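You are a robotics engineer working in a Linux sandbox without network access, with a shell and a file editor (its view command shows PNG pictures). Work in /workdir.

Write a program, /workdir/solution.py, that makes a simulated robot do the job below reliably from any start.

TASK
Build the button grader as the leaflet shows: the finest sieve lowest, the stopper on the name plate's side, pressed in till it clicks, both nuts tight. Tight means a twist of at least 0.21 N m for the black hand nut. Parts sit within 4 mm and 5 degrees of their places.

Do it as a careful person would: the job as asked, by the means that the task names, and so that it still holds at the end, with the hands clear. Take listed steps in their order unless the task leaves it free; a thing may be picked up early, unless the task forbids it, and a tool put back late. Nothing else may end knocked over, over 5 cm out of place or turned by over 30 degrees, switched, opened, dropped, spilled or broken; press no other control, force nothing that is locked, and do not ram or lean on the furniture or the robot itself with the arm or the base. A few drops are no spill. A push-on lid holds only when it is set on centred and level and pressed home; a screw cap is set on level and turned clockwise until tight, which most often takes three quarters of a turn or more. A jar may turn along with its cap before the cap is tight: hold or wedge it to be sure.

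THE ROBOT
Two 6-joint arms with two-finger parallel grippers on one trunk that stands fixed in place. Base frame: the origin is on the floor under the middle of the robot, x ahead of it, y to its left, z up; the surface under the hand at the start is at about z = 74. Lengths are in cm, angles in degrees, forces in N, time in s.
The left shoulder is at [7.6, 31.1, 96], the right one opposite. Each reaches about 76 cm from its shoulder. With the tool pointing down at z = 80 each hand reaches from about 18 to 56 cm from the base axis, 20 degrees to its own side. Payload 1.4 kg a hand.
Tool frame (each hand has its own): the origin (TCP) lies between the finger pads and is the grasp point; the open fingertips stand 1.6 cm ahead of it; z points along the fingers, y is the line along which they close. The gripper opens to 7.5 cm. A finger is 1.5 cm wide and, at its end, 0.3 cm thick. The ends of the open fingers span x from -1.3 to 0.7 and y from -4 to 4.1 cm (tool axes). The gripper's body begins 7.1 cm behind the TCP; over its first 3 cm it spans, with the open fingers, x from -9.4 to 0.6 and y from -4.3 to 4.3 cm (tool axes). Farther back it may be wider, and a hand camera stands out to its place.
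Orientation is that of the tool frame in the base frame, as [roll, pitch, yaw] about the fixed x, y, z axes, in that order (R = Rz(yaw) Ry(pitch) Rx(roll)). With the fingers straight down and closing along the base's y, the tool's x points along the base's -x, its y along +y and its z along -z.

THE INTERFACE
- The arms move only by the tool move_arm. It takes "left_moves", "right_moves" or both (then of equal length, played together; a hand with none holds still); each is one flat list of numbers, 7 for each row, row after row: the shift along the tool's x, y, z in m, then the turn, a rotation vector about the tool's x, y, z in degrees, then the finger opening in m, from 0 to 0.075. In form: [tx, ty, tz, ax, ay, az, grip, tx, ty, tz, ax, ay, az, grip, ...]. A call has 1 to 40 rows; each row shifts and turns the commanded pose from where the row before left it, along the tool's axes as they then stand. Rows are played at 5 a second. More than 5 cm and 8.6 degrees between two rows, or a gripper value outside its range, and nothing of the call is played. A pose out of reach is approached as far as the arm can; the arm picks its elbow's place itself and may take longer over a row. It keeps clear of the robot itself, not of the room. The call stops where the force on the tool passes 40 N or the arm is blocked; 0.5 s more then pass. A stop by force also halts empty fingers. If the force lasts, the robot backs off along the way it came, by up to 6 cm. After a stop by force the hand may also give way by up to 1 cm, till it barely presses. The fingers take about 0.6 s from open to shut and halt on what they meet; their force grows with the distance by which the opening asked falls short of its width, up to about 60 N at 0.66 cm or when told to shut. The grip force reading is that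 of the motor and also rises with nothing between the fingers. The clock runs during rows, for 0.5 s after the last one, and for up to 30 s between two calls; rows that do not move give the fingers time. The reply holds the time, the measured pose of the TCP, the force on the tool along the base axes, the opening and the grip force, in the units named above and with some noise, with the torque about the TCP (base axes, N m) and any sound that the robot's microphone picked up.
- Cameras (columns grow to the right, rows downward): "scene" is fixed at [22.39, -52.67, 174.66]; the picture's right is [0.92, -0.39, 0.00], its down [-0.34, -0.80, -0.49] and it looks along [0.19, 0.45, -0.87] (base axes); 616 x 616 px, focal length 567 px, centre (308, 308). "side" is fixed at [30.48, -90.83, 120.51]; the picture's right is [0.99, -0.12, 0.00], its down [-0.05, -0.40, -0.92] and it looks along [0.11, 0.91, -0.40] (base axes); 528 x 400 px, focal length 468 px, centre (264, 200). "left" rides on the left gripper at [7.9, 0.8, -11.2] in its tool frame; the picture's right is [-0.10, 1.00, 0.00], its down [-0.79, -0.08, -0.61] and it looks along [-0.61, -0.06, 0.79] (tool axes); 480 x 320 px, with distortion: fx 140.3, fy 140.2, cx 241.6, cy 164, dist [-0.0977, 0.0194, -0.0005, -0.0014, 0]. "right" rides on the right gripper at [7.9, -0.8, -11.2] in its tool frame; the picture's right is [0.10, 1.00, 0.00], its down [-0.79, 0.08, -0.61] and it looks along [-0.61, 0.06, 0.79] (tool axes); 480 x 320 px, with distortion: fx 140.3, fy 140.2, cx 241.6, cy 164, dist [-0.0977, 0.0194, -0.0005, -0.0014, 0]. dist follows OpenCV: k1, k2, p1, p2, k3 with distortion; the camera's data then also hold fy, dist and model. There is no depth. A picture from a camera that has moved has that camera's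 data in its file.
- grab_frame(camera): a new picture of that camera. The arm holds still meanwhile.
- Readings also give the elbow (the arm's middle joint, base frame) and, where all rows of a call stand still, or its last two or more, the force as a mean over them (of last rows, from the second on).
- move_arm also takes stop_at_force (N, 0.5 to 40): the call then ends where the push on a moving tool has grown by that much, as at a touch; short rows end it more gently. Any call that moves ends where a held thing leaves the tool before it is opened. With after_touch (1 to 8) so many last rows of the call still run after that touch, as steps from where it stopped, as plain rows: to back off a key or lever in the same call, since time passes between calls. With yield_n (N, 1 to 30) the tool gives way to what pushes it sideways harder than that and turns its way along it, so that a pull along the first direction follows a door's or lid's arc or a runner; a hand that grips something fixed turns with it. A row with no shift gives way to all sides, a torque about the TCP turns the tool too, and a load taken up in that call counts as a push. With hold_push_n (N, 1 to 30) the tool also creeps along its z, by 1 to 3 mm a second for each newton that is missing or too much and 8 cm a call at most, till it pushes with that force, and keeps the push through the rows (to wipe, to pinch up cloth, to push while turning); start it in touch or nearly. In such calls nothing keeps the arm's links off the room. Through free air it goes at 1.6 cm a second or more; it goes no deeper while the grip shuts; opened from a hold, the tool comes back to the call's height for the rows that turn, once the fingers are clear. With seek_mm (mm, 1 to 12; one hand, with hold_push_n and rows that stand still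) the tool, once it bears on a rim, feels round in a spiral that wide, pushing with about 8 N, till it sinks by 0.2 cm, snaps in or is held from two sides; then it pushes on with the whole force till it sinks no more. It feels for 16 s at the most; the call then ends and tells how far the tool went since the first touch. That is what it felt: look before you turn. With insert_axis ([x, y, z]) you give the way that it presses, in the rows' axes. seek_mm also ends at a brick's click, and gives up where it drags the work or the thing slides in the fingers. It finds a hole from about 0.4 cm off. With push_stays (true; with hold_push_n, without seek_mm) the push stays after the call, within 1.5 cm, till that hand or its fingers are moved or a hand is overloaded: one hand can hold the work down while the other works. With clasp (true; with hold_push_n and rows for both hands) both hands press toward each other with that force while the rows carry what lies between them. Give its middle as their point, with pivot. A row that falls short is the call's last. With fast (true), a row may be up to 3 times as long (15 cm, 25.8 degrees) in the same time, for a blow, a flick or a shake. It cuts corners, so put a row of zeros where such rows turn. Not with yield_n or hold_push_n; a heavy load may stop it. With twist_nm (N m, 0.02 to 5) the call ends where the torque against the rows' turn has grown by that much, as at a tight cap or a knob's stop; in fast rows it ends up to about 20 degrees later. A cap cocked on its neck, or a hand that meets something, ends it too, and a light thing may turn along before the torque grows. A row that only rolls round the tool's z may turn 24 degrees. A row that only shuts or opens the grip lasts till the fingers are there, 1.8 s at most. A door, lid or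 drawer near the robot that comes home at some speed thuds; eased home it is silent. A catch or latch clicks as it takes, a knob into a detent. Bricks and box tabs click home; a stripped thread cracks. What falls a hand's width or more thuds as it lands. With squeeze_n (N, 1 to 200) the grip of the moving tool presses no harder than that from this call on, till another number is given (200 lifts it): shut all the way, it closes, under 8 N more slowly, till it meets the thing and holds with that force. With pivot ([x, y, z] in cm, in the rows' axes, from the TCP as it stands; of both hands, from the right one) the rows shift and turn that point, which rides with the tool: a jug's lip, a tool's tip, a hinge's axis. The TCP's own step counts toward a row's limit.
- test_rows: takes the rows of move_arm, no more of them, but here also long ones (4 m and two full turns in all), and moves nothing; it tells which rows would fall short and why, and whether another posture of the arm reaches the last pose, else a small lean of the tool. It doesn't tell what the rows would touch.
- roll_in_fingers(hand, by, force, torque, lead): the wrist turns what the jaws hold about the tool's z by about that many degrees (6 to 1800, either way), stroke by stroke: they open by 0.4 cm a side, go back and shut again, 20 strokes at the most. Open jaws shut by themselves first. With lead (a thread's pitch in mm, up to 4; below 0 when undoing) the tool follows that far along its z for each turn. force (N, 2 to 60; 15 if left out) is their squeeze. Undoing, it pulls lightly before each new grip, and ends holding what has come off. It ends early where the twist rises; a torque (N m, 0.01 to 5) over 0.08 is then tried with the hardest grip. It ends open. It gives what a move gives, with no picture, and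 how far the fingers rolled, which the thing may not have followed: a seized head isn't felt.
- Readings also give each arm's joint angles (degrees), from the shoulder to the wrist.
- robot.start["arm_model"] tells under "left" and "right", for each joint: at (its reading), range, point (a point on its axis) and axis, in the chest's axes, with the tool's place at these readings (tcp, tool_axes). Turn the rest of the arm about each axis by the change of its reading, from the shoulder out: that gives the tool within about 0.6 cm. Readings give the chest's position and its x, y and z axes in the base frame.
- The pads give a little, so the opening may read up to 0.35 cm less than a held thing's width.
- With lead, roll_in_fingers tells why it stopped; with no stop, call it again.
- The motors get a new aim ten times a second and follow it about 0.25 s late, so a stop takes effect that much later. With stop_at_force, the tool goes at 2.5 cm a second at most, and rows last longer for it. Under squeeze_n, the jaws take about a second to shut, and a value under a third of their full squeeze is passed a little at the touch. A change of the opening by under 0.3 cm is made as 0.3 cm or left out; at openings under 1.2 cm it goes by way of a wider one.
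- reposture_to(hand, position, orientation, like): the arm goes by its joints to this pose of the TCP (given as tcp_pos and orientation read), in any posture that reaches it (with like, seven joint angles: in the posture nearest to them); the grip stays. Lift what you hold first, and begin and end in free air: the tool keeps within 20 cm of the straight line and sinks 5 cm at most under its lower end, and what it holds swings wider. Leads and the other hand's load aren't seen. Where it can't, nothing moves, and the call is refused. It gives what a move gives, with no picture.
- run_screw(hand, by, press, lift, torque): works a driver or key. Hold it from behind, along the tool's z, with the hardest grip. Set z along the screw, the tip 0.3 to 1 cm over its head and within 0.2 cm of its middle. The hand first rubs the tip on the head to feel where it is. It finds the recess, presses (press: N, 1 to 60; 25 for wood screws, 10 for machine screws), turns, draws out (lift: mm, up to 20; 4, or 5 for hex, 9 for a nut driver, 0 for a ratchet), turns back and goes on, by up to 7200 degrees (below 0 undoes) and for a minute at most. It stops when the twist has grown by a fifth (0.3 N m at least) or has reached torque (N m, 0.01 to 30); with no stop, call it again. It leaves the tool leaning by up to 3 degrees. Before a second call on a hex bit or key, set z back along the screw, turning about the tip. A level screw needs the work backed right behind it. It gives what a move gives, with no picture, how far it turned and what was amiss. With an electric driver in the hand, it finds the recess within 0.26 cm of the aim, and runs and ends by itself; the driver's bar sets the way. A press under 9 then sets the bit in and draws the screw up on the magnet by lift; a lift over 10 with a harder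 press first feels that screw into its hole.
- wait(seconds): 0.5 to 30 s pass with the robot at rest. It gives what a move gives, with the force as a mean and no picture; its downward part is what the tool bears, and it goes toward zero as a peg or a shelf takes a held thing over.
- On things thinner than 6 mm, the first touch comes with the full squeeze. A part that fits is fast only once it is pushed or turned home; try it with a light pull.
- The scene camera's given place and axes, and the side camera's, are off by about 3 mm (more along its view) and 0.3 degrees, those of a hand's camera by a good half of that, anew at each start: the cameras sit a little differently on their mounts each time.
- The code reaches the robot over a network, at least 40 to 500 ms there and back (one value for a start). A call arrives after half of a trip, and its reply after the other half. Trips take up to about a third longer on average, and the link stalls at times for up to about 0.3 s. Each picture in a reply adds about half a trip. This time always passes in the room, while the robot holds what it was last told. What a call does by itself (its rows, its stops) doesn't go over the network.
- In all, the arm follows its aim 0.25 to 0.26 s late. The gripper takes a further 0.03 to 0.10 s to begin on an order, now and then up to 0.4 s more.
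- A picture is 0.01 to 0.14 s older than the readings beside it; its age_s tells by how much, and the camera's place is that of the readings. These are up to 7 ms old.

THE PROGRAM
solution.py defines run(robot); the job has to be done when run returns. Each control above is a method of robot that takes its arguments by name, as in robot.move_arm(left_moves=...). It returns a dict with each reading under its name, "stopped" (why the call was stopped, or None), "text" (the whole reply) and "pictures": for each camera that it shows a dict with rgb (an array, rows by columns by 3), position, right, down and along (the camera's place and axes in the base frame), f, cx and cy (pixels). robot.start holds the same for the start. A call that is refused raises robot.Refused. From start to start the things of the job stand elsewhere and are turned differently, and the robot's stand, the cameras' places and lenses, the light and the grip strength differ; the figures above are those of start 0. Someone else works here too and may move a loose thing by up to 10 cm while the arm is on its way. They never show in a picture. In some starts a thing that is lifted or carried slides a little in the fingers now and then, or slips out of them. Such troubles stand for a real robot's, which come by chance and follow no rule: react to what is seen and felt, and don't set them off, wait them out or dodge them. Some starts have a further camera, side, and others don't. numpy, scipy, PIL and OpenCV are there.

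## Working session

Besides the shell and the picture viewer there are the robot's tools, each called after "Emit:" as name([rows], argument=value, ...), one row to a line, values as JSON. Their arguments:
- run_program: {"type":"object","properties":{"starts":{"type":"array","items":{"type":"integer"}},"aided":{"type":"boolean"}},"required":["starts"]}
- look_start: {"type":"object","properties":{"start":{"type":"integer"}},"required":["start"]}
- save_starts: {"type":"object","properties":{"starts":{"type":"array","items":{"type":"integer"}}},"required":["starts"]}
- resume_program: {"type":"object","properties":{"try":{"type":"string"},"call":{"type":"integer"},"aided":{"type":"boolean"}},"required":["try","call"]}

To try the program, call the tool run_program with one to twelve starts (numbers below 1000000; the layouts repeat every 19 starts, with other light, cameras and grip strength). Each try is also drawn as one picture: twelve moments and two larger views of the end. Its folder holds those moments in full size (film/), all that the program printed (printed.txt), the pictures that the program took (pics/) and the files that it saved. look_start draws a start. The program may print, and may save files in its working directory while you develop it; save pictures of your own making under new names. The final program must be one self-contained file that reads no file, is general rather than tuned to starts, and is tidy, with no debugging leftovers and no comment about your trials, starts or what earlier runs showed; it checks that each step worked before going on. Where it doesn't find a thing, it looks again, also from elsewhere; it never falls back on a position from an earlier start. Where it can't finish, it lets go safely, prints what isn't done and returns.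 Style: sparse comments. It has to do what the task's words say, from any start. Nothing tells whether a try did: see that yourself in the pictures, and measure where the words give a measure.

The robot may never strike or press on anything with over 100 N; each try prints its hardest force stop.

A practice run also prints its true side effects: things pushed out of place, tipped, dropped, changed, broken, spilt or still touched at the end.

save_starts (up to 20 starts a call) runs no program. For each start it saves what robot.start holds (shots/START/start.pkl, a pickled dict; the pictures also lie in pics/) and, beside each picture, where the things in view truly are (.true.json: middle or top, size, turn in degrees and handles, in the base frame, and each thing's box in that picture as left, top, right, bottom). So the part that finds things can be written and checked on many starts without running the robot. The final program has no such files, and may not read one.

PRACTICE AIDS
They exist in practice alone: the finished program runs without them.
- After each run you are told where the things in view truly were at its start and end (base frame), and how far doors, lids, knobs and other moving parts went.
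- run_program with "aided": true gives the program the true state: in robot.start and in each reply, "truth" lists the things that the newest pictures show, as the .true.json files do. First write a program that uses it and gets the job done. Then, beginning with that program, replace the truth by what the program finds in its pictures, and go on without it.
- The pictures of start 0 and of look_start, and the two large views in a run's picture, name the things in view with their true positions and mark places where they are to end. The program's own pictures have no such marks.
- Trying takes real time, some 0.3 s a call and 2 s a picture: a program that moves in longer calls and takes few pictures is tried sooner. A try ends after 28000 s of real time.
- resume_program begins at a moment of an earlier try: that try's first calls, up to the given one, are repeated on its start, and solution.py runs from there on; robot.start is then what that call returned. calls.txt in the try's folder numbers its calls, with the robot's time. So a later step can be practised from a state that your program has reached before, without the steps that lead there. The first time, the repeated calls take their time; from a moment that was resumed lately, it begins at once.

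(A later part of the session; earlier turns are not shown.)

```bash
cd /workdir; cat src/d_vision.py src/e_find.py
```

```text
# ---------------------------------------------------------------- fitting shapes to pictures

OPPONENT = np.array([[1 / 3, 1 / 3, 1 / 3], [1.2, -1.2, 0], [-0.75, -0.75, 1.5]])


def tones(rgb):
    """Lightness, redness and blueness, in which a change of light is only a shift."""
    return np.log(np.maximum(rgb, 0) + 12.0) @ OPPONENT.T


def shade(paint, slope):
    return SIDE_TONE[paint] + (TOP_TONE - SIDE_TONE)[paint] * np.clip(slope, 0, 1)[..., None]


def likeness(tone, paint, slope=1.0):
    return np.exp(-0.5 * (((tone - shade(paint, np.asarray(slope))) / TONE_SPREAD[paint]) ** 2).sum(-1))


def camera_pose(picture):
    u, _, vt = np.linalg.svd(np.c_[picture["right"], picture["down"], picture["along"]])
    return pose(picture["position"], u @ vt)


class View:
    def __init__(self, picture, camera):
        self.camera, self.light = camera, np.zeros(3)
        self.rgb = np.asarray(picture["rgb"], np.float32)
        self.focal = np.array([picture["f"], picture.get("fy", picture["f"])])
        self.centre = np.array([picture["cx"], picture["cy"]]) - 0.5
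        self.dist = np.asarray(picture.get("dist", np.zeros(5)), float)

    def lens(self, Q):
        x = np.clip(Q[..., :2] / np.maximum(Q[..., 2:], 1e-3), -9, 9)
        a, b, k = x[..., :1], x[..., 1:], self.dist
        r = a * a + b * b
        skew = np.concatenate([2 * k[2] * a * b + k[3] * (r + 2 * a * a), k[2] * (r + 2 * b * b) + 2 * k[3] * a * b], -1)
        return (x * (1 + k[0] * r + k[1] * r * r + k[4] * r ** 3) + skew) * self.focal + self.centre

    def project(self, P):
        return self.lens(apply(inv(self.camera.W), P))

    def inside(self, uv):
        return ((uv > 3) & (uv < np.array(self.rgb.shape[1::-1]) - 4)).all(-1)

    def pixels(self, uv):
        uv = uv.astype(np.float32)
        return cv2.remap(self.rgb, uv[..., 0], uv[..., 1], cv2.INTER_CUBIC, borderMode=cv2.BORDER_REPLICATE)

    def sample(self, P):
        """The tones at a grid of points in the room, and which of them lie in the picture."""
        Q = apply(inv(self.camera.W), P)
        uv = self.lens(Q)
        return tones(self.pixels(uv)) - self.light, self.inside(uv) & (Q[..., 2] > 1.5)

    def bare_table(self, P, scene):
        eye = self.camera.W[:3, 3]
        return cast(eye, unit(P.reshape(-1, 3) - eye), scene)[1].reshape(P.shape[:-1]) == PAINT["table"]

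    def measure_light(self, scene):
        self.light = np.zeros(3)
        P = grid(np.arange(33.0, 63), np.arange(-48.0, 56), TABLE)
        tone, shown = self.sample(P)
        tone = tone[shown & self.bare_table(P, scene)]
        self.light = np.median(tone, 0) if len(tone) > 30 else np.median(tones(self.rgb[:100]), (0, 1))

    def prefers(self, scene, other, body):
        """By how much the colours round a body agree better with one scene than with another, and on how many pixels."""
        eye, middle, s = self.camera.W[:3, 3], apply(body.W, body.shape.middle), np.linspace(-1, 1, 60)
        P = middle + grid(s, s, 0) @ np.linalg.svd((middle - eye)[None])[2][::-1] * body.shape.radius
        tone, shown = self.sample(P)
        rays = unit(P[shown] - eye)
        (_, paint, slope), (_, paint2, slope2) = cast(eye, rays, scene), cast(eye, rays, other)
        gain = (likeness(tone[shown], paint, slope) - likeness(tone[shown], paint2, slope2))[paint != paint2]
        area = (self.focal[0] * body.shape.radius / 30 / norm(middle - eye)) ** 2
        return np.array([gain.sum(), len(gain)]) * area


def grid(xs, ys, z):
    return np.stack(np.broadcast_arrays(xs[:, None], ys[None], float(z)), -1)


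def cast(eye, rays, scene):
    """Distance, paint and upward slope of the face that each ray meets first."""
    depth = np.where(rays[:, 2] < -1e-3, (TABLE - eye[2]) / np.minimum(rays[:, 2], -1e-3), 1e4)
    paint, slope = np.zeros(len(rays), int), np.ones(len(rays))
    for body in scene:
        W, shape = body.W, body.shape
        origin, local = apply(inv(W), eye), rays @ W[:3, :3]
        middle = shape.middle - origin
        near = np.flatnonzero(middle @ middle - (local @ middle) ** 2 < shape.radius ** 2)
        for normals, offsets, own in shape.solids if len(near) else ():
            rate = local[near] @ normals.T + 1e-12
            crossing = (offsets - normals @ origin) / rate
            entries = np.where(rate < 0, crossing, -1e9)
            entry = entries.max(1)
            hit = (entry > 0) & (entry < depth[near]) & (entry < np.where(rate > 0, crossing, 1e9).min(1))
            k = near[hit]
            depth[k], paint[k], slope[k] = entry[hit], own, normals[entries[hit].argmax(1)] @ W[2, :3]
    return depth, paint, slope


class Edges:
    """Points on the edges of bodies that a view should show, and the like edges near them in its picture."""

    def __init__(self, view, bodies, scene, reach):
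        self.view, self.bodies = view, bodies
        lens = view.camera.W
        eye, found = lens[:3, 3], []
        for k, body in enumerate(bodies):
            shape, W = body.shape, body.W
            sight = apply(inv(W), eye) - shape.points
            a, b = (sight * shape.face_a).sum(1) > 0, (sight * shape.face_b).sum(1) > 0
            chosen = np.flatnonzero((a != b) | (a & b & ((shape.face_a * shape.face_b).sum(1) < 0.5)))
            local, step = shape.points[chosen], shape.steps[chosen] @ W[:3, :3].T
            P = apply(W, local)
            uv = view.project(P)
            run = view.project(P + 0.1 * step) - uv
            keep = view.inside(uv) & ((P - eye) @ lens[:3, 2] > 1.5) & (shape.rank[chosen] < norm(run) * 4)
            found.append(np.c_[np.full(len(P), k), local, P, step, uv, unit(run)[:, ::-1] * (-1, 1)][keep])
        owner, local, P, step, uv, across = np.split(np.vstack(found), (1, 4, 7, 10, 12), 1)
        side = unit(np.cross(P - eye, step))
        scale = ((view.project(P + 0.01 * side) - uv) * across).sum(1) / 0.01 + 1e-9
        half = 0.5 * side / scale[:, None]
        depth, paint, slope = (x.reshape(2, -1) for x in cast(eye, unit(np.vstack([P - half, P + half]) - eye), scene))
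        expected = shade(paint, slope)
        contrast, rod = expected[1] - expected[0], (paint == PAINT["rod"]).sum(0) == 1
        keep = (depth.min(0) > norm(P - eye) - 0.25 - 3 / np.abs(scale)) & ((norm(contrast) > 0.12) | rod) \
            & (paint != PAINT["robot"]).all(0)
        self.owner, self.local, self.uv, self.across = owner[keep, 0].astype(int), local[keep], uv[keep], across[keep]
        self.match = np.zeros(keep.sum())
        if keep.any():
            self.search(contrast[keep], paint[:, keep], rod[keep], reach)

    def search(self, contrast, paint, rod, reach):
        s = np.arange(-reach - 2, reach + 2.01, 0.5)
        across = self.across[:, None]
        line, along = self.uv[:, None] + s[:, None] * across, across[..., ::-1] * (1, -1)
        profile = sum(self.view.pixels(line + k * along) for k in (-0.8, 0, 0.8)) / 3
        steep, tone, s = norm(profile[:, 4:-2] - profile[:, 2:-4]), tones(profile), s[4:-4]
        weight = np.where(SHINY[paint].any(0)[:, None, None], (0.3, 1, 1), 1.0)
        seen, wanted = (tone[:, 7:-1] - tone[:, 1:-7]) * weight, contrast[:, None] * weight
        agreement = (unit(seen) * unit(wanted)).sum(-1)
        in_shadow = np.where((paint[0] == paint[1])[:, None], -0.7 * agreement, -1)
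        like = np.clip((np.maximum(agreement, in_shadow) - 0.35) / 0.45, 0, 1) \
            * np.clip((norm(seen) / (norm(wanted) + 1e-6) - 0.12) / 0.33, 0, 1)
        before, here, after = steep[:, :-2], steep[:, 1:-1], steep[:, 2:]
        quality = np.where(rod[:, None], 0.6, like) * np.clip((here - 3) / 12, 0, 1) * ((here > before) & (here >= after))
        offset = s + 0.25 * np.clip((before - after) / np.minimum(before - 2 * here + after, -1e-6), -1, 1)
        best = np.argsort(-quality * (1 - 0.3 * np.abs(s) / reach), 1)[:, :3]
        self.offset, self.quality = np.take_along_axis(offset, best, 1), np.take_along_axis(quality, best, 1)

    def equations(self, spread):
        """For each body: normal equations for its motion against the camera."""
        if not len(self.owner):
            return
        W = np.array([body.W for body in self.bodies])[self.owner]
        P = np.einsum("nij,nj->ni", W[:, :3, :3], self.local) + W[:, :3, 3]
        uv = self.view.project(P[:, None] + 0.01 * np.eye(4)[:, 1:])
        x = ((uv - self.uv[:, None]) * self.across[:, None]).sum(-1)
        gradient, error = (x[:, 1:] - x[:, :1]) / 0.01, x[:, :1] - self.offset
        belief = self.quality * np.exp(-0.5 * (error / spread) ** 2)
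        weight = self.quality * belief / (belief.sum(1, keepdims=True) + 0.25) / (1.6 * spread) ** 2
        self.match = (np.minimum(2 * self.quality, 1) * np.exp(-0.5 * error ** 2)).max(1)
        rows = np.c_[gradient, np.cross(P, gradient)]
        for k in np.unique(self.owner):
            own = self.owner == k
            yield self.bodies[k], rows[own].T @ (rows * weight.sum(1)[:, None])[own], rows[own].T @ (weight * error).sum(1)[own]

    def support(self, body):
        """How many edge points of the body should show, and how many of them do."""
        own = self.owner == self.bodies.index(body)
        return np.array([own.sum(), self.match[own].sum()])


class Belief:
    """A Kalman filter over the places of all things and the errors of arms and cameras."""

    def __init__(self):
        self.slots, self.cov = {}, np.zeros((0, 0))

    def reset(self, body, sigma):
        if body not in self.slots:
            self.slots[body] = slice(len(self.cov), len(self.cov) + body.size)
            self.cov = np.pad(self.cov, (0, body.size))
        self.loosen(body, sigma, 0.0)

    def loosen(self, body, sigma, keep=1.0, about=None):
        """Adds doubt along and about the body's axes, or those of another body."""
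        k, ways = self.slots[body], np.diag(sigma)
        if about:
            ways = np.linalg.solve(body.motion(), about.motion()) @ ways
        self.cov[k] *= keep
        self.cov[:, k] *= keep
        self.cov[k, k] += ways @ ways.T

    def coupling(self, body, other, motions):
        J = np.zeros((6, len(self.cov)))
        for sign, chain in ((1, body.chain()), (-1, other.chain() if other else ())):
            for link in chain:
                if link in self.slots:
                    if link not in motions:
                        motions[link] = link.motion()
                    J[:, self.slots[link]] += sign * motions[link]
        return J

    def doubt(self, body, other=None):
        """Standard deviations of a body's pose against another, in its own axes."""
        J = np.linalg.solve(body.motion(), self.coupling(body, other, {}))
        return np.sqrt(np.abs(np.diag(J @ self.cov @ J.T)))

    def shift(self, x):
        for body, k in self.slots.items():
            if np.abs(x[k]).max() > 1e-9:
                body.nudge(x[k])

    def fit(self, views, bodies, scene, reaches):
        """Moves everything till the edges of the bodies lie on those in the pictures; returns their support."""
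        n = len(self.cov)
        moved, eye, slack = np.zeros(n), np.eye(n), np.diag(np.square([0.015] * 3 + [0.1] * 3))
        for reach in reaches:
            edges = [Edges(view, bodies, scene, reach) for view in views]
            for spread in np.geomspace(0.7 * reach, max(0.2 * reach, 0.5), 4):
                H, g, motions = np.zeros((n, n)), np.zeros(n), {}
                for seen in edges:
                    for body, A, b in seen.equations(spread):
                        J = self.coupling(body, seen.view.camera, motions)
                        wanted, got = seen.support(body)
                        trust = 1.0 if reach > reaches[-1] else np.clip(got / wanted / 0.2 - 1, 0, 1)
                        soften = trust * np.linalg.inv(np.eye(6) + A @ motions[body] @ slack @ motions[body].T)
                        H, g = H + J.T @ soften @ A @ J, g + J.T @ soften @ b
                total = self.cov @ np.linalg.solve(eye + H @ self.cov, H @ moved - g)
                self.shift(total - moved)
                moved = total
        cov = np.linalg.solve(eye + self.cov @ H, self.cov)
        self.cov, self.edges = (cov + cov.T) / 2, edges
        return {body: sum(seen.support(body) for seen in edges) for body in bodies}


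# ---------------------------------------------------------------- finding things

# Height of the top face, its paints, and the turn after which it looks the same.
LOOKS = dict({kind: (3.0, (kind,), 90) for kind in TRAYS}, white=(3.0, ("white", "floor"), 90),
             base=(3.3, ("walnut", "frame"), 180), lid=(1.8, ("pine", "handle"), 180), bar=(1.2, ("bar",), 180),
             stopper=(2.1, ("orange",), 1), nut=(1.6, ("nut",), 1), buffer=(1.0, ("rubber",), 1))


@functools.lru_cache(None)
def stencils(kind, yaw, cell):
    """Seen from above: the weights of each paint of a thing, then of the table round it."""
    n = int((norm(SHAPES[kind].high[:2]) + 1.5) / cell)
    P, eye = grid(np.arange(-n, n + 1) * cell, np.arange(-n, n + 1) * cell, TABLE), np.array([0, 0, 3e3])
    paint = cast(eye, unit(P.reshape(-1, 3) - eye), [Body(flat(0, 0, TABLE, yaw), kind=kind)])[1].reshape(P.shape[:2])
    away = cv2.distanceTransform((paint == 0).astype(np.uint8), cv2.DIST_L2, 3) * cell
    masks = [paint == PAINT[name] for name in LOOKS[kind][1]] + [(away > 0.35) & (away < 1.25)]
    return np.float32([mask[::-1, ::-1] / mask.sum() for mask in masks])


def candidates(view, kind, others, count, level=TABLE):
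    """Places where the colours of a picture are most like those of a kind of thing, best first."""
    height, paints, period = LOOKS[kind]
    cell = 0.45 if SHAPES[kind].radius > 3 else 0.3
    P = grid(np.arange(10, 92, cell), np.arange(-62, 82, cell), level + height)
    tone, shown = view.sample(P)
    size = [fft.next_fast_len(n + 64, True) for n in shown.shape]
    maps = fft.rfft2(np.float32([likeness(tone, PAINT[name]) * shown for name in paints + ("table",)]).round(3), size)
    best, turn = np.zeros(shown.shape), np.zeros(shown.shape)
    for yaw in range(0, period, 6 if kind == "bar" else 10):
        weights = stencils(kind, yaw, cell)
        n = weights.shape[1] // 2
        *fills, margin = fft.irfft2(maps * fft.rfft2(weights, size), size)[:, n:n + P.shape[0], n:n + P.shape[1]]
        score = fills[0] * (0.5 + fills[-1] if len(fills) > 1 else 1) * (0.15 + margin)
        best, turn = np.maximum(best, score), np.where(score > best, yaw, turn)
    for body in others:
        best[(np.abs(apply(inv(body.W), P)[..., :2]) < body.shape.high[:2] + 0.5).all(-1)] = 0
    found = []
    while len(found) < count and best.max() > 0.06:
        k = np.unravel_index(best.argmax(), best.shape)
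        found.append((best[k], flat(*P[k][:2], level, turn[k])))
        best[norm(P - P[k]) < 1 + SHAPES[kind].high[1]] = 0
    return found
```

```bash
cd /workdir; cat src/f_arm.py src/g_world.py
```

```text
# ---------------------------------------------------------------- an arm with soft, sticking joints

STICKING = np.array([0.42, 0.65, 0.5, 0.38, 0.35, 0.36])
JITTER = np.array([0.1, 0.18, 0.24, 0.2, 0.14, 0.12])
JOINT_SETS = np.array(list(itertools.product((0, 1), repeat=6)))
STIFFNESS = np.radians([80, 80, 80, 10, 10, 10])
BACKLASH = 0.18
WEIGHTS = dict(dict.fromkeys(TRAYS, 1.2), lid=1.0, bar=1.2)
WOBBLE = np.array([0.08] * 3 + [0.15] * 3)
STRIDE = np.array([2.6, 2.6, 2.2, 6.5, 5.0, 5.0])
ARM_BALLS = [(1, (0, 0, 20), 4.5), (2, (0, 0, 0), 5.0), (2, (3, 0, 3), 4.7)] + [(2, (x, 0, 6), 4.2) for x in range(6, 23, 3)] \
    + [(2, (24.5, 0, 6), 4.8), (3, (3.7, 0, 0), 4.2), (3, (4, 0, 3.5), 4.2), (3, (7.4, 0, 3.5), 4.2), (4, (0, 0, 0), 4.2)]


@functools.lru_cache(None)
def tool_balls(width):
    """Balls (x, y, z, radius) that fill the gripper and its camera."""
    balls = [(-4.4, 0, z, 3.4) for z in (-12, -15)] + [(0.5, 0, -12.5, 1.6), (3, 0, -13, 1.5), (5.5, 0, -13, 1.5)]
    balls += [(8.5, y, -12, 1.7) for y in (-0.8, 0.8)]
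    balls += [(x, y, -8.5, 1.5) for x in (-8.1, -5.6, -3.2, -0.7) for y in (-2.9, -1, 1, 2.9)]
    for z, r in ((1.35, 0.25), (0.3, 0.35), (-1, 0.5), (-2.4, 0.7), (-4, 0.95), (-5.8, 1.15)):
        far = max(-1.3 - 1.2 * (1.6 - z), -9.4) + r
        balls += [(x, s * (width / 2 + r), z, r) for x in np.linspace(far, 0.7 - r, 2 + int(-far / 2)) for s in (1, -1)]
    return np.array(balls)


def read_pose(reply, name):
    return pose(reply[name + "_tcp_pos"], Rotation.from_euler("xyz", reply[name + "_orientation"], degrees=True).as_matrix())


class Arm:
    def __init__(self, name, belief, start):
        self.name, self.belief, self.side = name, belief, 1 if name == "left" else -1
        self.origin = pose(np.round(start["chest position"]) + (6, 30 * self.side, 0))
        self.shoulder = Body(self.origin @ twist(np.array([0, 0, 0, 0, -0.8, 0])))
        self.linkage = Linkage(self.shoulder)
        self.hand = Body(parent=self.linkage)
        self.command = read_pose(start, name)
        self.camera = Body(inv(self.command) @ camera_pose(start["pictures"][name]), self.hand)
        belief.reset(self.shoulder, (1.2, 0.4, 0.3, 0.3, 0.6, 0.3))
        belief.reset(self.linkage, (0.4, 0.5, 0.7, 3, 2, 3, 0, 0.03, 0.03, 0.2, 0.4, 0))
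        belief.reset(self.hand, WOBBLE)
        belief.reset(self.camera, [0.17] * 3 + [0.2] * 3)
        self.linkage.set(joint_angles(inv(self.origin) @ self.command))
        self.pushing, self.grip, self.last_grip, self.held, self.failed = np.zeros(6), 7.5, 7.5, None, []
        self.forget()
        self.read(start)

    def read(self, reply, route=()):
        """Takes in a reply; the first joint's link trails its motor by a backlash."""
        before = self.linkage.q
        q = joint_angles(inv(self.origin) @ read_pose(reply, self.name))
        turn = before[0]
        if len(route):
            turn = route[-1][0]
        q[0] = np.clip(turn, q[0] - BACKLASH, q[0] + BACKLASH)
        keep = np.exp(-norm(q - before) / 25 - 0.1 * (len(route) > 0))
        self.hand.T = twist(keep * untwist(self.hand.T))
        self.belief.loosen(self.hand, WOBBLE * np.sqrt(1 - keep ** 2), keep)
        self.linkage.set(q)
        self.width, self.torque = reply[self.name + "_gripper_width"], np.array(reply[self.name + "_torque"])
        self.hand.shape = gripper_shape(round(self.width, 1))

    @property
    def place(self):
        return coordinates(self.hand.W)

    @property
    def lag(self):
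        """How far the joints stand behind their command."""
        return joint_angles(inv(self.origin) @ self.command) - self.linkage.q

    def rough_angles(self, T):
        return joint_angles(inv(self.shoulder.W) @ T @ inv(self.hand.T))

    def angles(self, T):
        """The joint readings at which the tool is truly at T."""
        return self.linkage.read_angles(self.rough_angles(T))

    def jacobian(self, point):
        """Shift of a point that rides on the tool, and turn, for a degree of each joint."""
        motion = self.linkage.motion()[:, :6]
        return np.vstack([motion[:3] + np.cross(motion[3:].T, point).T, np.degrees(motion[3:])])

    def lead_for(self, q, force):
        """By how much the command must lead each joint for the tool to bear its load and push with this force."""
        frames = np.array(link_frames(q))
        axes, points = frames[np.arange(6), :3, AXES], frames[:6, :3, 3]
        moments = np.cross(frames[6, :3, 3] - points, force)
        if self.held:
            moments += np.cross(apply(frames[6], self.held.T[:3, 3]) - points, WEIGHTS.get(self.held.kind, 0.15) * UP)
        return (axes * moments).sum(1) / 100 / STIFFNESS

    def trim(self, T, weights):
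        """Joint angles that come near T by moving only the joints that gain more than they jitter, and the error now."""
        J = self.jacobian((self.held or self.hand).W[:3, 3]) * np.array(weights)[:, None]
        error = J @ (self.angles(T) - self.linkage.q)
        some = J * JOINT_SETS[:, None]
        steps = np.linalg.solve(some.transpose(0, 2, 1) @ some + 5e-4 * np.eye(6), (error @ some)[..., None])[..., 0]
        cost = norm(steps @ J.T - error) ** 2 + 5e-4 * norm(steps) ** 2 + JOINT_SETS @ (norm(J.T) * JITTER) ** 2
        return self.linkage.q + steps[cost.argmin()], norm(error)

    def frames(self, q):
        return [self.shoulder.W @ frame for frame in link_frames(self.linkage.true_angles(q))]

    def balls(self, q, width, load=None):
        frames, tool = self.frames(q), tool_balls(round(width, 1))
        if load is not None:
            tool = np.vstack([tool, np.c_[load, np.zeros(len(load))]])
        links = np.stack([frames[k][..., :3, :] @ np.r_[centre, 1] for k, centre, _ in ARM_BALLS], -2)
        hand = np.einsum("...ij,nj->...ni", frames[-1][..., :3, :3], tool[:, :3]) + frames[-1][..., None, :3, 3]
        return np.concatenate([links, hand], -2), np.r_[[ball[2] for ball in ARM_BALLS], tool[:, 3]]

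    def route(self, places, pace=1.0):
        """Joint angles, row by row, along straight legs through the places."""
        here, route = self.place, []
        for there in places:
            count = int(1.3 * norm((there - here) / STRIDE) / pace) + 1
            s = np.arange(1, count + 1) / count
            s -= 0.1 * np.sin(2 * np.pi * s) * (count > 3)
            route += list(self.angles(tool_poses(here + s[:, None] * (there - here))))
            here = there
        return route

    def rows(self, route, force):
        """Rows whose command leads each joint by as much as it sticks; a joint that is to stay is not led."""
        rows = [[0] * 6 + [self.grip / 100]] * 2 * (self.grip != self.last_grip)
        last, self.pushing, self.last_grip = self.linkage.q, np.zeros(6), self.grip
        for q in route:
            self.pushing = np.clip(self.pushing + (q - last) / 0.12, -1, 1)
            self.force += unit(force - self.force) * min(norm(force - self.force), 3.0)
            aim = q + self.lead[:, 0] + self.pushing * self.lead[:, 1] + self.lead_for(q, self.force)
            target, last = self.origin @ link_frames(np.clip(aim, LOWEST - 1.5, HIGHEST + 1.5))[-1], q
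            step = untwist(inv(self.command) @ target)
            for left in range(int(max(norm(step[:3]) / 4.5, norm(step[3:]) / 8)) + 1, 0, -1):
                step = untwist(inv(self.command) @ target) / left
                rows.append([*step[:3] / 100, *step[3:], self.grip / 100])
                self.command = self.command @ twist(step)
        return rows

    def forget(self):
        """The lead that each joint needs has a steady part and one against the way it moves."""
        self.lead, self.lead_cov, self.force = np.c_[np.zeros(6), STICKING], np.zeros((6, 2, 2)), np.zeros(3)
        self.unsettle(3, 0.7)

    def unsettle(self, steady, sticking=0.0):
        self.lead_cov += np.diag([steady, sticking]) ** 2 * JITTER[:, None, None] ** 2

    def learn(self, before):
        """After a move through free air: a Kalman step on the leads."""
        moved = self.linkage.q - before
        self.unsettle(min(0.3 + 0.05 * norm(moved), 2.5), min(0.08 + 0.01 * norm(moved), 0.5))
        way = np.where(np.abs(self.pushing) > 0.95, self.pushing * (moved * self.pushing > -0.05),
                       np.sign(moved) * (np.abs(moved) > 0.25) * (norm(moved) < 3))
        shown = np.c_[np.abs(way), way]
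        link = np.einsum("jab,jb->ja", self.lead_cov, shown)
        gain = link / ((link * shown).sum(1) + JITTER ** 2)[:, None]
        surprise = self.lag - self.lead_for(self.linkage.q, self.force) - (self.lead * shown).sum(1)
        self.lead += gain * np.clip(surprise, -1.5, 1.5)[:, None]
        self.lead_cov -= gain[:, :, None] * link[:, None]
        self.lead = np.c_[np.clip(self.lead[:, 0], -2.5, 2.5), np.clip(self.lead[:, 1], 0.5 * STICKING, 1.7 * STICKING)]


# ---------------------------------------------------------------- the room as the robot knows it

FLAT = np.array([1, 1, 0.02, 0.1, 0.1, 3])
WIDE, NARROW = (20, 12, 7, 4, 2.5), (8, 4, 2.5)
MAP_X, MAP_Y = np.arange(0.0, 100), np.arange(-70.0, 90)
# The shelf that carries the arms.
SHELF_EDGE, SHELF_TOP = 16.0, 85.6
SHELF = Body(shape=Shape(hulls=[list(itertools.product((0, SHELF_EDGE), (-43, 43), (79.6, SHELF_TOP)))]))


class World:
    def __init__(self, robot):
        self.robot, self.belief, self.things, self.views = robot, Belief(), [], []
        self.arms = {name: Arm(name, self.belief, robot.start) for name in HANDS}
        self.cameras = {name: arm.camera for name, arm in self.arms.items()}
        for name, picture in robot.start["pictures"].items():
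            if name not in self.cameras:
                self.cameras[name] = Body(camera_pose(picture))
                self.belief.reset(self.cameras[name], (0.4, 0.4, 0.7, 0.35, 0.35, 0.35))
        self.table = self.tall = None

    @property
    def scene(self):
        return self.things + [arm.hand for arm in self.arms.values()] + [SHELF]

    @property
    def standing(self):
        return [thing for thing in self.things if thing.parent is None or thing.parent.kind == "base"]

    def all(self, kind):
        return [thing for thing in self.things if thing.kind == kind]

    def other(self, arm):
        return self.arms["left" if arm.name == "right" else "right"]

    def hang(self, thing, parent, W, sigma):
        thing.parent, thing.T = parent, W if parent is None else inv(parent.W) @ W
        self.belief.reset(thing, sigma)

    def look(self, *names):
        """Takes pictures and fits all known things to them; returns the views and each thing's support."""
        views = [View(self.robot.grab_frame(camera=name)["pictures"][name], self.cameras[name]) for name in names]
        support = {}
        if self.things:
            doubt = max(self.belief.doubt(view.camera, self.things[0])[3:].max() for view in views)
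            support = self.belief.fit(views, self.things, self.scene, WIDE if doubt > 1.2 else NARROW)
        for name, view in zip(names, views):
            view.measure_light(self.scene)
            self.views.append((name, view, {arm: (arm.linkage.q, arm.hand.shape) for arm in self.arms.values()}))
        del self.views[:-20]
        return views, support

    def recall(self, count):
        """The last views, placed by what is now known of the arms, each with the grippers as they then stood."""
        recalled = []
        for name, view, postures in self.views[-count:]:
            hands = {arm.name: Body(arm.frames(q)[-1], shape=shape) for arm, (q, shape) in postures.items()}
            view = copy.copy(view)
            view.camera = Body(hands[name].W @ self.cameras[name].T if name in hands else self.cameras[name].W)
            recalled.append((view, [*hands.values(), SHELF]))
        return recalled

    def judge(self, thing, views, still):
        """Fits a proposed thing to the views; the score is over 1 where edges and colours both agree."""
        own, edges, colours = Belief(), np.zeros(2), np.zeros(2)
        own.reset(thing, 2 * FLAT * (1, 1, 1, 1, 1, 2 * (thing.shape.radius > 3)))
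        for k, (view, hands) in enumerate(views):
            own.loosen(thing, 0.15 * FLAT)
            edges += own.fit([view], [thing], still + hands + [thing], (4, 2.5) if k else (10, 6, 4, 2.5))[thing]
            colours += view.prefers(still + hands + [thing], still + hands, thing)
        return min(edges[1] / (edges[0] + 8) / 0.45, colours[0] / (colours[1] + 10) / 0.2)

    def has_rival(self, thing):
        """Whether the last view shows the thing better at another place."""
        views, still = self.recall(1), [other for other in self.standing if other is not thing]
        proposals = [thing.W] + [W for _, W in candidates(views[0][0], thing.kind, still, 2)]
        own, *rivals = [Body(W, kind=thing.kind) for W in proposals]
        score = self.judge(own, views, still)
        return any(self.judge(rival, views, still) > max(score + 0.1, 1) and 0.6 < norm((rival.W - own.W)[:3, 3]) < 14
                   for rival in rivals if norm((rival.W - own.W)[:3, 3]) < 14)

    def turn_round(self, thing, views):
        """Settles which way round the name plate or the lid's hole is."""
        turned = Body(thing.W @ flat(0, 0, 0, 180), kind=thing.kind)
        still = [other for other in self.standing if other is not thing]
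        gain, pixels = sum(view.prefers(still + hands + [turned], still + hands + [thing], thing) for view, hands in views)
        if gain > 0:
            self.hang(thing, None, turned.W, 0.2 * FLAT)
        return abs(gain) / (pixels + 10)

    def search(self, kinds, count):
        """Looks for the missing things of these kinds in the last views."""
        views = self.recall(count)
        for kind in kinds:
            if len(self.all(kind)) == KIT[kind]:
                continue
            still = self.standing
            proposals = [(score, k, W) for k, (view, _) in enumerate(views) for score, W in candidates(view, kind, still, 3)]
            tried = []
            for _, k, W in sorted(proposals, key=lambda entry: -entry[0]):
                if len(tried) < 8 and all(norm(W[:3, 3] - thing.W[:3, 3]) > 2 or score < 1 for score, thing in tried):
                    thing = Body(W, kind=kind)
                    near = sorted(views, key=lambda entry: blur(entry[0], W) * (entry is not views[k]))[:4]
                    tried.append((self.judge(thing, near, still), thing))
                    if sum(score > 1.5 for score, _ in tried) == KIT[kind] - len(self.all(kind)):
                        break
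            for score, thing in sorted(tried, key=lambda entry: -entry[0]):
                apart = all(norm(thing.W[:3, 3] - twin.W[:3, 3]) > 2 for twin in self.all(kind))
                if score > 1 and apart and len(self.all(kind)) < KIT[kind]:
                    self.things.append(thing)
                    self.belief.reset(thing, FLAT * (1, 1, 1, 1, 1, thing.shape.radius > 3))
                    if kind in ("base", "lid"):
                        self.turn_round(thing, views)

    def map_table(self):
        """Where the bare table is, and how far each spot is from tall things behind the work."""
        P = grid(MAP_X, MAP_Y, TABLE)
        yes, no = np.zeros((2,) + P.shape[:2])
        for view, hands in self.recall(len(self.views)):
            tone, shown = view.sample(P)
            weight = shown * view.bare_table(P, self.things + hands) / norm(P - view.camera.W[:3, 3]) ** 2
            like = likeness(tone * (0.7, 1, 1), PAINT["table"]) > 0.25
            yes, no = yes + weight * like, no + weight * ~like
        table = yes > 0.6 * no
        for thing in self.things:
            table |= (np.abs(apply(inv(thing.W), P)[..., :2]) < thing.shape.high[:2] + 0.5).all(-1)
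        foreign = cv2.morphologyEx(np.uint8(~table), cv2.MORPH_OPEN, np.ones((6, 6)))
        self.table = cv2.distanceTransform(1 - foreign, cv2.DIST_L2, 5) - 1
        self.tall = cv2.distanceTransform(1 - foreign * (P[..., 0] > 50), cv2.DIST_L2, 5) - 0.5


def blur(view, W):
    """Centimetres to a pixel at a place; huge where the view does not hold it."""
    Q = apply(inv(view.camera.W), W[:3, 3])
    return norm(Q) / view.focal[0] if Q[2] > 2 and view.inside(view.lens(Q)) else 1e3


def lookup(chart, P):
    i, j = (np.clip(np.round(P[..., k] - axis[0]).astype(int), 0, len(axis) - 1) for k, axis in enumerate((MAP_X, MAP_Y)))
    return chart[i, j]
```

```bash
cd /workdir; cat src/h_plan.py src/i_moves.py
```

```text
# ---------------------------------------------------------------- planning

TRUNK = [(np.eye(4), (0, SHELF_EDGE, 43, 1.2, 79.3, SHELF_TOP + 0.8))] + [(pose((0, y, 0)), (6, 0, 0, 6.5, 85, 104)) for y in (30, -30)]
# Width of the place where a thing is held, and the opening that goes round it.
WIDTHS = dict({kind: (0.8, 2.8) for kind in TRAYS}, lid=(2.1, 4.2), bar=(2.2, 4.2), buffer=(2.15, 4.0),
              nut=(2.9, 4.8), stopper=(2.95, 4.8))
Grasp = collections.namedtuple("Grasp", "T family opening width cost skew", defaults=[0])


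def hold(x, y, tip, heading, tilt):
    """The tool pose whose pads meet the upright line at (x, y) and reach down to the height tip."""
    across = -0.3 + 0.016 * tilt
    drop = ((0.7 if tilt > 0 else -1.3) - across) * np.sin(np.radians(tilt))
    return tool_poses((x, y, tip + drop, heading, tilt, 0)) @ pose((-across, 0, -1.6))


def askew(T, angle):
    return pose(T[:3, 3], rot(angle * UP) @ T[:3, :3]) if angle else T


def over(T, height):
    """Tool poses drawn up: straight, or along the fingers where these lean away from the camera."""
    T = T.copy()
    T[..., :3, 3] += height * np.where(T[..., 2:3, 0] > 0.1, T[..., :3, 2] / T[..., 2:3, 2], UP)
    return T


@functools.lru_cache(None)
def grasps(kind):
    """Ways to hold a thing; those of one family differ only by a turn that leaves the thing the same."""
    found, (width, opening) = [], WIDTHS[kind]
    for tilt in range(-30, 56, 5):
        cost = (max(abs(tilt - 12) - 8, 0) / 14) ** 2
        if kind in TRAYS:
            for way, s, quarter in itertools.product((1, -1), (-3, -1.5, 0, 1.5), range(4)):
                T = flat(0, 0, 0, 90 * quarter) @ hold(s, 5.29 * way, max(1.25, 0.07 * tilt - 1.9), 0, tilt)
                found.append(Grasp(T, (tilt, way, s), opening, width, cost + 0.1 * s * s))
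        elif kind == "lid":
            for way, s in itertools.product((0, 180), (-1.5, 0, 1.5)):
                found.append(Grasp(flat(0, 0, 0, way) @ hold(s, 0, 1.7, 0, tilt), (tilt, way, s), opening, width, cost + 0.1 * s * s))
            found += [Grasp(hold(0, 0, 1.7, way, tilt), (tilt, way), 7.5, 5.9, cost + 1) for way in (90, -90)]
        elif kind == "bar":
            for way, s in itertools.product((0, 180), (-4, -2, 0, 2)):
                found.append(Grasp(flat(0, 0, 0, way) @ hold(s, 0, 0.15, 0, tilt), (tilt, s), opening, width, cost + 0.08 * s * s))
        else:
            tip = dict(buffer=0.15, nut=0.4, stopper=1.05)[kind]
            found += [Grasp(hold(0, 0, tip, heading, tilt), tilt, opening, width, cost) for heading in range(0, 360, 10)]
    return found


def load_points(kind, in_hand):
    shape = SHAPES[kind]
    return apply(in_hand, shape.points[shape.rank < 80 / len(shape.points)])


def shortfall(value, need, want):
    return np.where(value < need, np.inf, np.clip((want - value) / (want - need), 0, 1) ** 2)


def slack(q):
    return np.minimum(q - LOWEST, HIGHEST - q).min(-1)


class Planner:
    """Judges the poses of one arm among the things that stand round it."""

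    def __init__(self, world, arm, things=None, neighbour=True):
        self.world, self.arm = world, arm
        things = [thing for thing in world.things if thing.parent is not arm.hand] if things is None else things
        blocks = TRUNK + [(thing.W, block) for thing in things for block in BLOCKS[thing.kind]]
        if neighbour:
            other = world.other(arm)
            centres, radii = other.balls(other.linkage.q, other.width)
            chosen = (radii > 3) | (np.arange(len(radii)) % 3 == 0)
            blocks += [(pose(c), (0, 0, 0, r + 0.7, -r - 0.5, r + 0.5)) for c, r in zip(centres[chosen], radii[chosen])]
        self.frames = np.float32([inv(W @ pose((b[0], 0, (b[4] + b[5]) / 2))) for W, b in blocks])
        self.sizes = np.float32([(b[1], b[2], (b[5] - b[4]) / 2, b[3]) for _, b in blocks])

    def distances(self, P, chosen=slice(None)):
        frames, sizes = self.frames[chosen], self.sizes[chosen]
        local = (np.float32(P) @ frames[:, :3, :3].reshape(-1, 3).T).reshape(len(P), -1, 3) + frames[:, :3, 3]
        x, y, z = np.moveaxis(np.abs(local) - sizes[:, :3], -1, 0)
        side = np.hypot(np.maximum(x, 0), np.maximum(y, 0)) + np.minimum(np.maximum(x, y), 0) - sizes[:, 3]
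        return np.hypot(np.maximum(side, 0), np.maximum(z, 0)) + np.minimum(np.maximum(side, z), 0)

    def room(self, q, width, load=None):
        """For each posture the least distance to things, to the table, and to what stands tall behind the work."""
        centres, radii = self.arm.balls(q, width, load)
        near = self.distances(centres[:, ::7].reshape(-1, 3)).min(0) < 11
        near[0] = True
        gaps = self.distances(centres.reshape(-1, 3), near).min(1).reshape(len(q), -1) - radii
        floor = (centres[..., 2] - radii - TABLE)
        tall = np.maximum(lookup(self.world.tall, centres) - radii, floor - 28) if self.world.tall is not None else floor + 9
        return gaps.min(1), floor, tall.min(1)

    def pose_costs(self, width, *stages):
        """How awkward each of several short moves is; a stage holds one pose of each."""
        T = np.stack(stages, 1)
        cost = np.full(len(T), np.inf)
        usable = np.flatnonzero(slack(self.arm.rough_angles(T)).min(1) > -6)
        q = self.arm.angles(T[usable])
        cost[usable] = 6 * shortfall(slack(q).min(1), 0, 14) + np.square(q[:, 0, 4:] / (55, 100)).sum(1)
        eye, tip = T.mean(1)[:, :3] @ self.arm.camera.T[:, 3], T[:, 0, :3, 3]
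        sight = eye[:, 0] + (tip - eye)[:, 0] * np.maximum(eye[:, 2] - SHELF_TOP, 0) / np.maximum((eye - tip)[:, 2], 0.1)
        cost += 6 * shortfall(np.where(tip[:, 2] < SHELF_TOP, sight, 99), SHELF_EDGE, SHELF_EDGE + 2)
        for failed in self.arm.failed:
            cost += 8 * np.exp(-norm((coordinates(T[:, 0]) - failed) / (4, 4, 4, 25, 15, 99)) ** 2)
        q, usable = q[np.isfinite(cost[usable])], np.flatnonzero(np.isfinite(cost))
        for k in range(0, len(usable), 60):
            gap, floor, tall = self.room(q[k:k + 60].reshape(-1, 6), width)
            awkward = 8 * shortfall(gap, 0.15, 1.3) + 8 * shortfall(floor[:, :len(ARM_BALLS) + 7].min(1), 0.3, 1.5) + 20 * shortfall(tall, -9, 2)
            cost[usable[k:k + 60]] += awkward.reshape(-1, len(stages)).max(1)
        return cost

    def path(self, goal, width, load=None):
        """Places to pass on a clear way to the goal."""
        for effort in range(4):
            places = self.search(goal, width, load, effort)
            if len(places):
                return places
        raise Trouble(f"no clear way for the {self.arm.name} hand")

    def search(self, goal, width, load, effort):
        """The shortest way through a random graph whose legs are checked when they are first wanted."""
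        start, scale = self.arm.place, np.array([1, 1, 1, 5, 3, 2])

        def cost_of(places, need):
            q = self.arm.angles(tool_poses(places))
            gap, floor, tall = self.room(q, width, load)
            gap = np.minimum(gap, floor.min(1))
            return 6 * shortfall(gap, need, 3.0) + shortfall(slack(q), spare, 6) + 30 * shortfall(tall, -9, 3), gap

        spare = min(0, slack(self.arm.linkage.q) - 1)
        ends = np.array([start, goal])
        need = np.minimum(cost_of(ends, -9)[1] - 0.15, 1.0)
        random = np.random.default_rng(effort)
        share = random.uniform(-0.1, 1.1, (260, 1)) + random.normal(0, 0.2, (260, 6))
        nodes = start + share * (goal - start) + random.normal((0, 0, 4, 0, 0, 0), (8, 8, 5, 15, 6, 0), (260, 6))
        near = [end + (-back * np.cos(np.radians(end[3] * turn)), -back * np.sin(np.radians(end[3] * turn)), up, 0, 0, 0)
                for end in ends for up in (0, 3, 7, 13) for back, turn in ((0, 0), (6, 0), (13, 0), (6, 1), (13, 1))]
        close = np.repeat(ends, 150 * effort, 0)
        close += random.normal((0, 0, 2, 0, 0, 0), (5, 5, 3, 12, 8, 0), close.shape) * random.uniform(0.3, 2, (len(close), 1))
        nodes = np.vstack([near, random.permutation(np.vstack([nodes, close]))])
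        if load is not None and effort < 2:
            nodes[:, 4:] = (start + goal)[4:] / 2
        nodes = np.vstack([ends, nodes[cost_of(nodes, 1.2 - 0.2 * effort)[0] < 3 + 3 * effort][:150 + 70 * effort]])
        lengths = norm((nodes[:, None] - nodes) / scale)
        costs, checked = lengths + 5, np.zeros(lengths.shape, bool)
        for attempt in range(1200):
            total, previous = dijkstra(costs * np.where(checked, 1, 1.15 + attempt / 150), indices=1, return_predecessors=True)
            if np.isinf(total[0]):
                break
            way = [0]
            while way[-1] != 1:
                way.append(previous[way[-1]])
            legs = [leg for leg in zip(way, way[1:]) if not checked[leg]]
            if not legs:
                return nodes[way[1:]]
            for a, b in legs:
                places = np.linspace(nodes[a], nodes[b], int(lengths[a, b] / 1.2) + 3)
                least = np.min([0.3 * norm(places[:, :3] - end[:3]) + own for end, own in zip(ends, need)], 0)
                costs[a, b] = costs[b, a] = costs[a, b] + 1.2 * cost_of(places, np.minimum(least, 1.0 - 0.2 * effort))[0].sum()
                checked[a, b] = checked[b, a] = True
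        return []

    def grasp_costs(self, kind, W, rise, skews=(0,)):
        """For each family of grasps its best member on a thing at W, with the cost; a skewed grip turns the thing."""
        options, best = [grasp._replace(skew=skew, opening=min(grasp.opening + abs(skew) / 20, 7.5))
                         for grasp in grasps(kind) for skew in skews], {}
        for opening in {grasp.opening for grasp in options}:
            some = [grasp for grasp in options if grasp.opening == opening]
            T = W @ np.array([askew(grasp.T, grasp.skew) for grasp in some])
            for grasp, cost in zip(some, self.pose_costs(opening, T, over(T, rise))):
                cost += grasp.cost + (grasp.skew / 12) ** 2
                if cost < best.get(grasp.family, (np.inf,))[0]:
                    best[grasp.family] = (cost, grasp)
        return best

    def stroke_costs(self, W, rise):
        """For each tilt the grasp from which a nut at W turns clockwise best, with the cost and the angle."""
        options, best = grasps("nut"), {}
        T = W @ np.array([grasp.T for grasp in options])
        costs = self.pose_costs(options[0].opening, T, raised(T, rise)).reshape(-1, 36)
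        for steps in range(3, 12):
            worst = np.max([np.roll(costs, k, 1) for k in range(steps + 1)], 0).ravel()
            for grasp, cost in zip(options, worst + 10 * shortfall(steps, 2, 12)):
                if cost + grasp.cost < best.get(grasp.family, (np.inf,))[0]:
                    best[grasp.family] = (cost + grasp.cost, grasp, 10 * steps)
        return best

    def clear(self, kind, W):
        """Whether a thing at W would stand free on the table."""
        P = apply(W, SHAPES[kind].points[SHAPES[kind].points[:, 2] < 3.1][::3])
        return self.distances(P).min() > 2.2 and lookup(self.world.table, P).min() > 2


# ---------------------------------------------------------------- moving

# Places of the left hand from which it surveys the table; the right hand's are mirrored.
SURVEY = ((24, 30, 101, 0, 6), (31, 11, 103, -35, 12), (40, 17, 103, -80, 22), (52, 27, 102, -5, 36),
          (40, 40, 101, 75, 16), (33, 50, 99, 15, 8))
REST = (24, 42, 100, 5, 8)
# What errors in x, y, z and about them count for.
EVEN = (1, 1, 0.7, 0.08, 0.08, 0.1)


def mirrored(arm, place):
    return np.r_[place, 0] * (1, arm.side, 1, arm.side, 1, 1)


class Mover:
    def __init__(self, robot):
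        self.robot, self.world = robot, World(robot)
        self.arms, self.belief = self.world.arms, self.world.belief

    def play(self, routes, free=True, force=(0, 0, 0), **options):
        """Plays each arm's route of joint angles; free says that the hands touch nothing."""
        before = {arm: arm.linkage.q for arm in routes}
        rows = {arm: arm.rows(route, force) for arm, route in routes.items()}
        count = max(map(len, rows.values())) + 1
        for arm, own in rows.items():
            own += [[0] * 6 + [arm.grip / 100]] * (count - len(own))
        for k in range(0, count, 40):
            moves = {arm.name + "_moves": np.ravel(own[k:k + 40]).tolist() for arm, own in rows.items()}
            reply = self.robot.move_arm(**moves, **options)
            if reply["stopped"]:
                break
        self.reply = reply
        for arm in self.arms.values():
            arm.read(reply, routes.get(arm, ()))
        for arm in routes:
            if reply["stopped"]:
                arm.command = read_pose(reply, arm.name)
                arm.forget()
            elif free and len(routes[arm]):
                arm.learn(before[arm])
        if reply["stopped"] and not ("twist_nm" in options and "torque" in reply["stopped"]):
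            raise Trouble(f"a move was stopped: {reply['stopped']}")
        if "leant on" in reply["text"]:
            raise Trouble("an arm touched something")

    def grip(self, arm, opening, squeeze=200):
        arm.grip = opening
        self.play({arm: []}, squeeze_n=squeeze)
        width = opening
        for _ in range(3):
            if abs(arm.width - width) < 0.1:
                break
            width = arm.width
            self.play({arm: []})

    def reach(self, arm, T, within=0.15, weights=EVEN):
        """Goes straight to a pose near by and corrects till the tool is there."""
        if arm.trim(T, weights)[1] > 0.8:
            self.slide(arm, T, 0.6)
        for _ in range(5):
            q, error = arm.trim(T, weights)
            if error < within or np.allclose(q, arm.linkage.q):
                break
            if error > 2.5:
                raise Trouble(f"the {arm.name} hand is held back")
            self.play({arm: [q]})

    def travel(self, arm, T, opening=None):
        load = None if arm.held is None else load_points(arm.held.kind, arm.held.T)
        width = arm.width if opening is None else max(arm.width, opening)
        places = Planner(self.world, arm).path(coordinates(T), width, load)
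        arm.grip = arm.grip if opening is None else opening
        self.play({arm: arm.route(places, 1.0 if load is None else 0.7)})

    def slide(self, arm, T, pace=0.4, free=True):
        self.play({arm: arm.route([coordinates(T)], pace)}, free)

    def rest(self, arm):
        if norm(arm.place - mirrored(arm, REST)) > 6:
            self.travel(arm, tool_poses(mirrored(arm, REST)))

    def survey(self):
        world = self.world
        large = [kind for kind in KIT if SHAPES[kind].radius > 3 and kind != "bar"]
        world.look("scene")
        world.search(large, 1)
        for arm in self.arms.values():
            clear = arm.place + (-2, 0, max(0, 101 - arm.place[2]), 0, 0, 0)
            self.play({arm: arm.route([clear, mirrored(arm, SURVEY[0])])})
        for arm in self.arms.values():
            for place in SURVEY:
                self.play({arm: arm.route([mirrored(arm, place)])})
                world.look(arm.name)
                if len(world.things) < 3:
                    world.search(large, 1)
            self.play({arm: arm.route([mirrored(arm, REST)])})
        world.look("scene")
        world.search(KIT, 13)
        for thing in world.all("base") + world.all("lid"):
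            world.turn_round(thing, world.recall(13))
        world.map_table()
```

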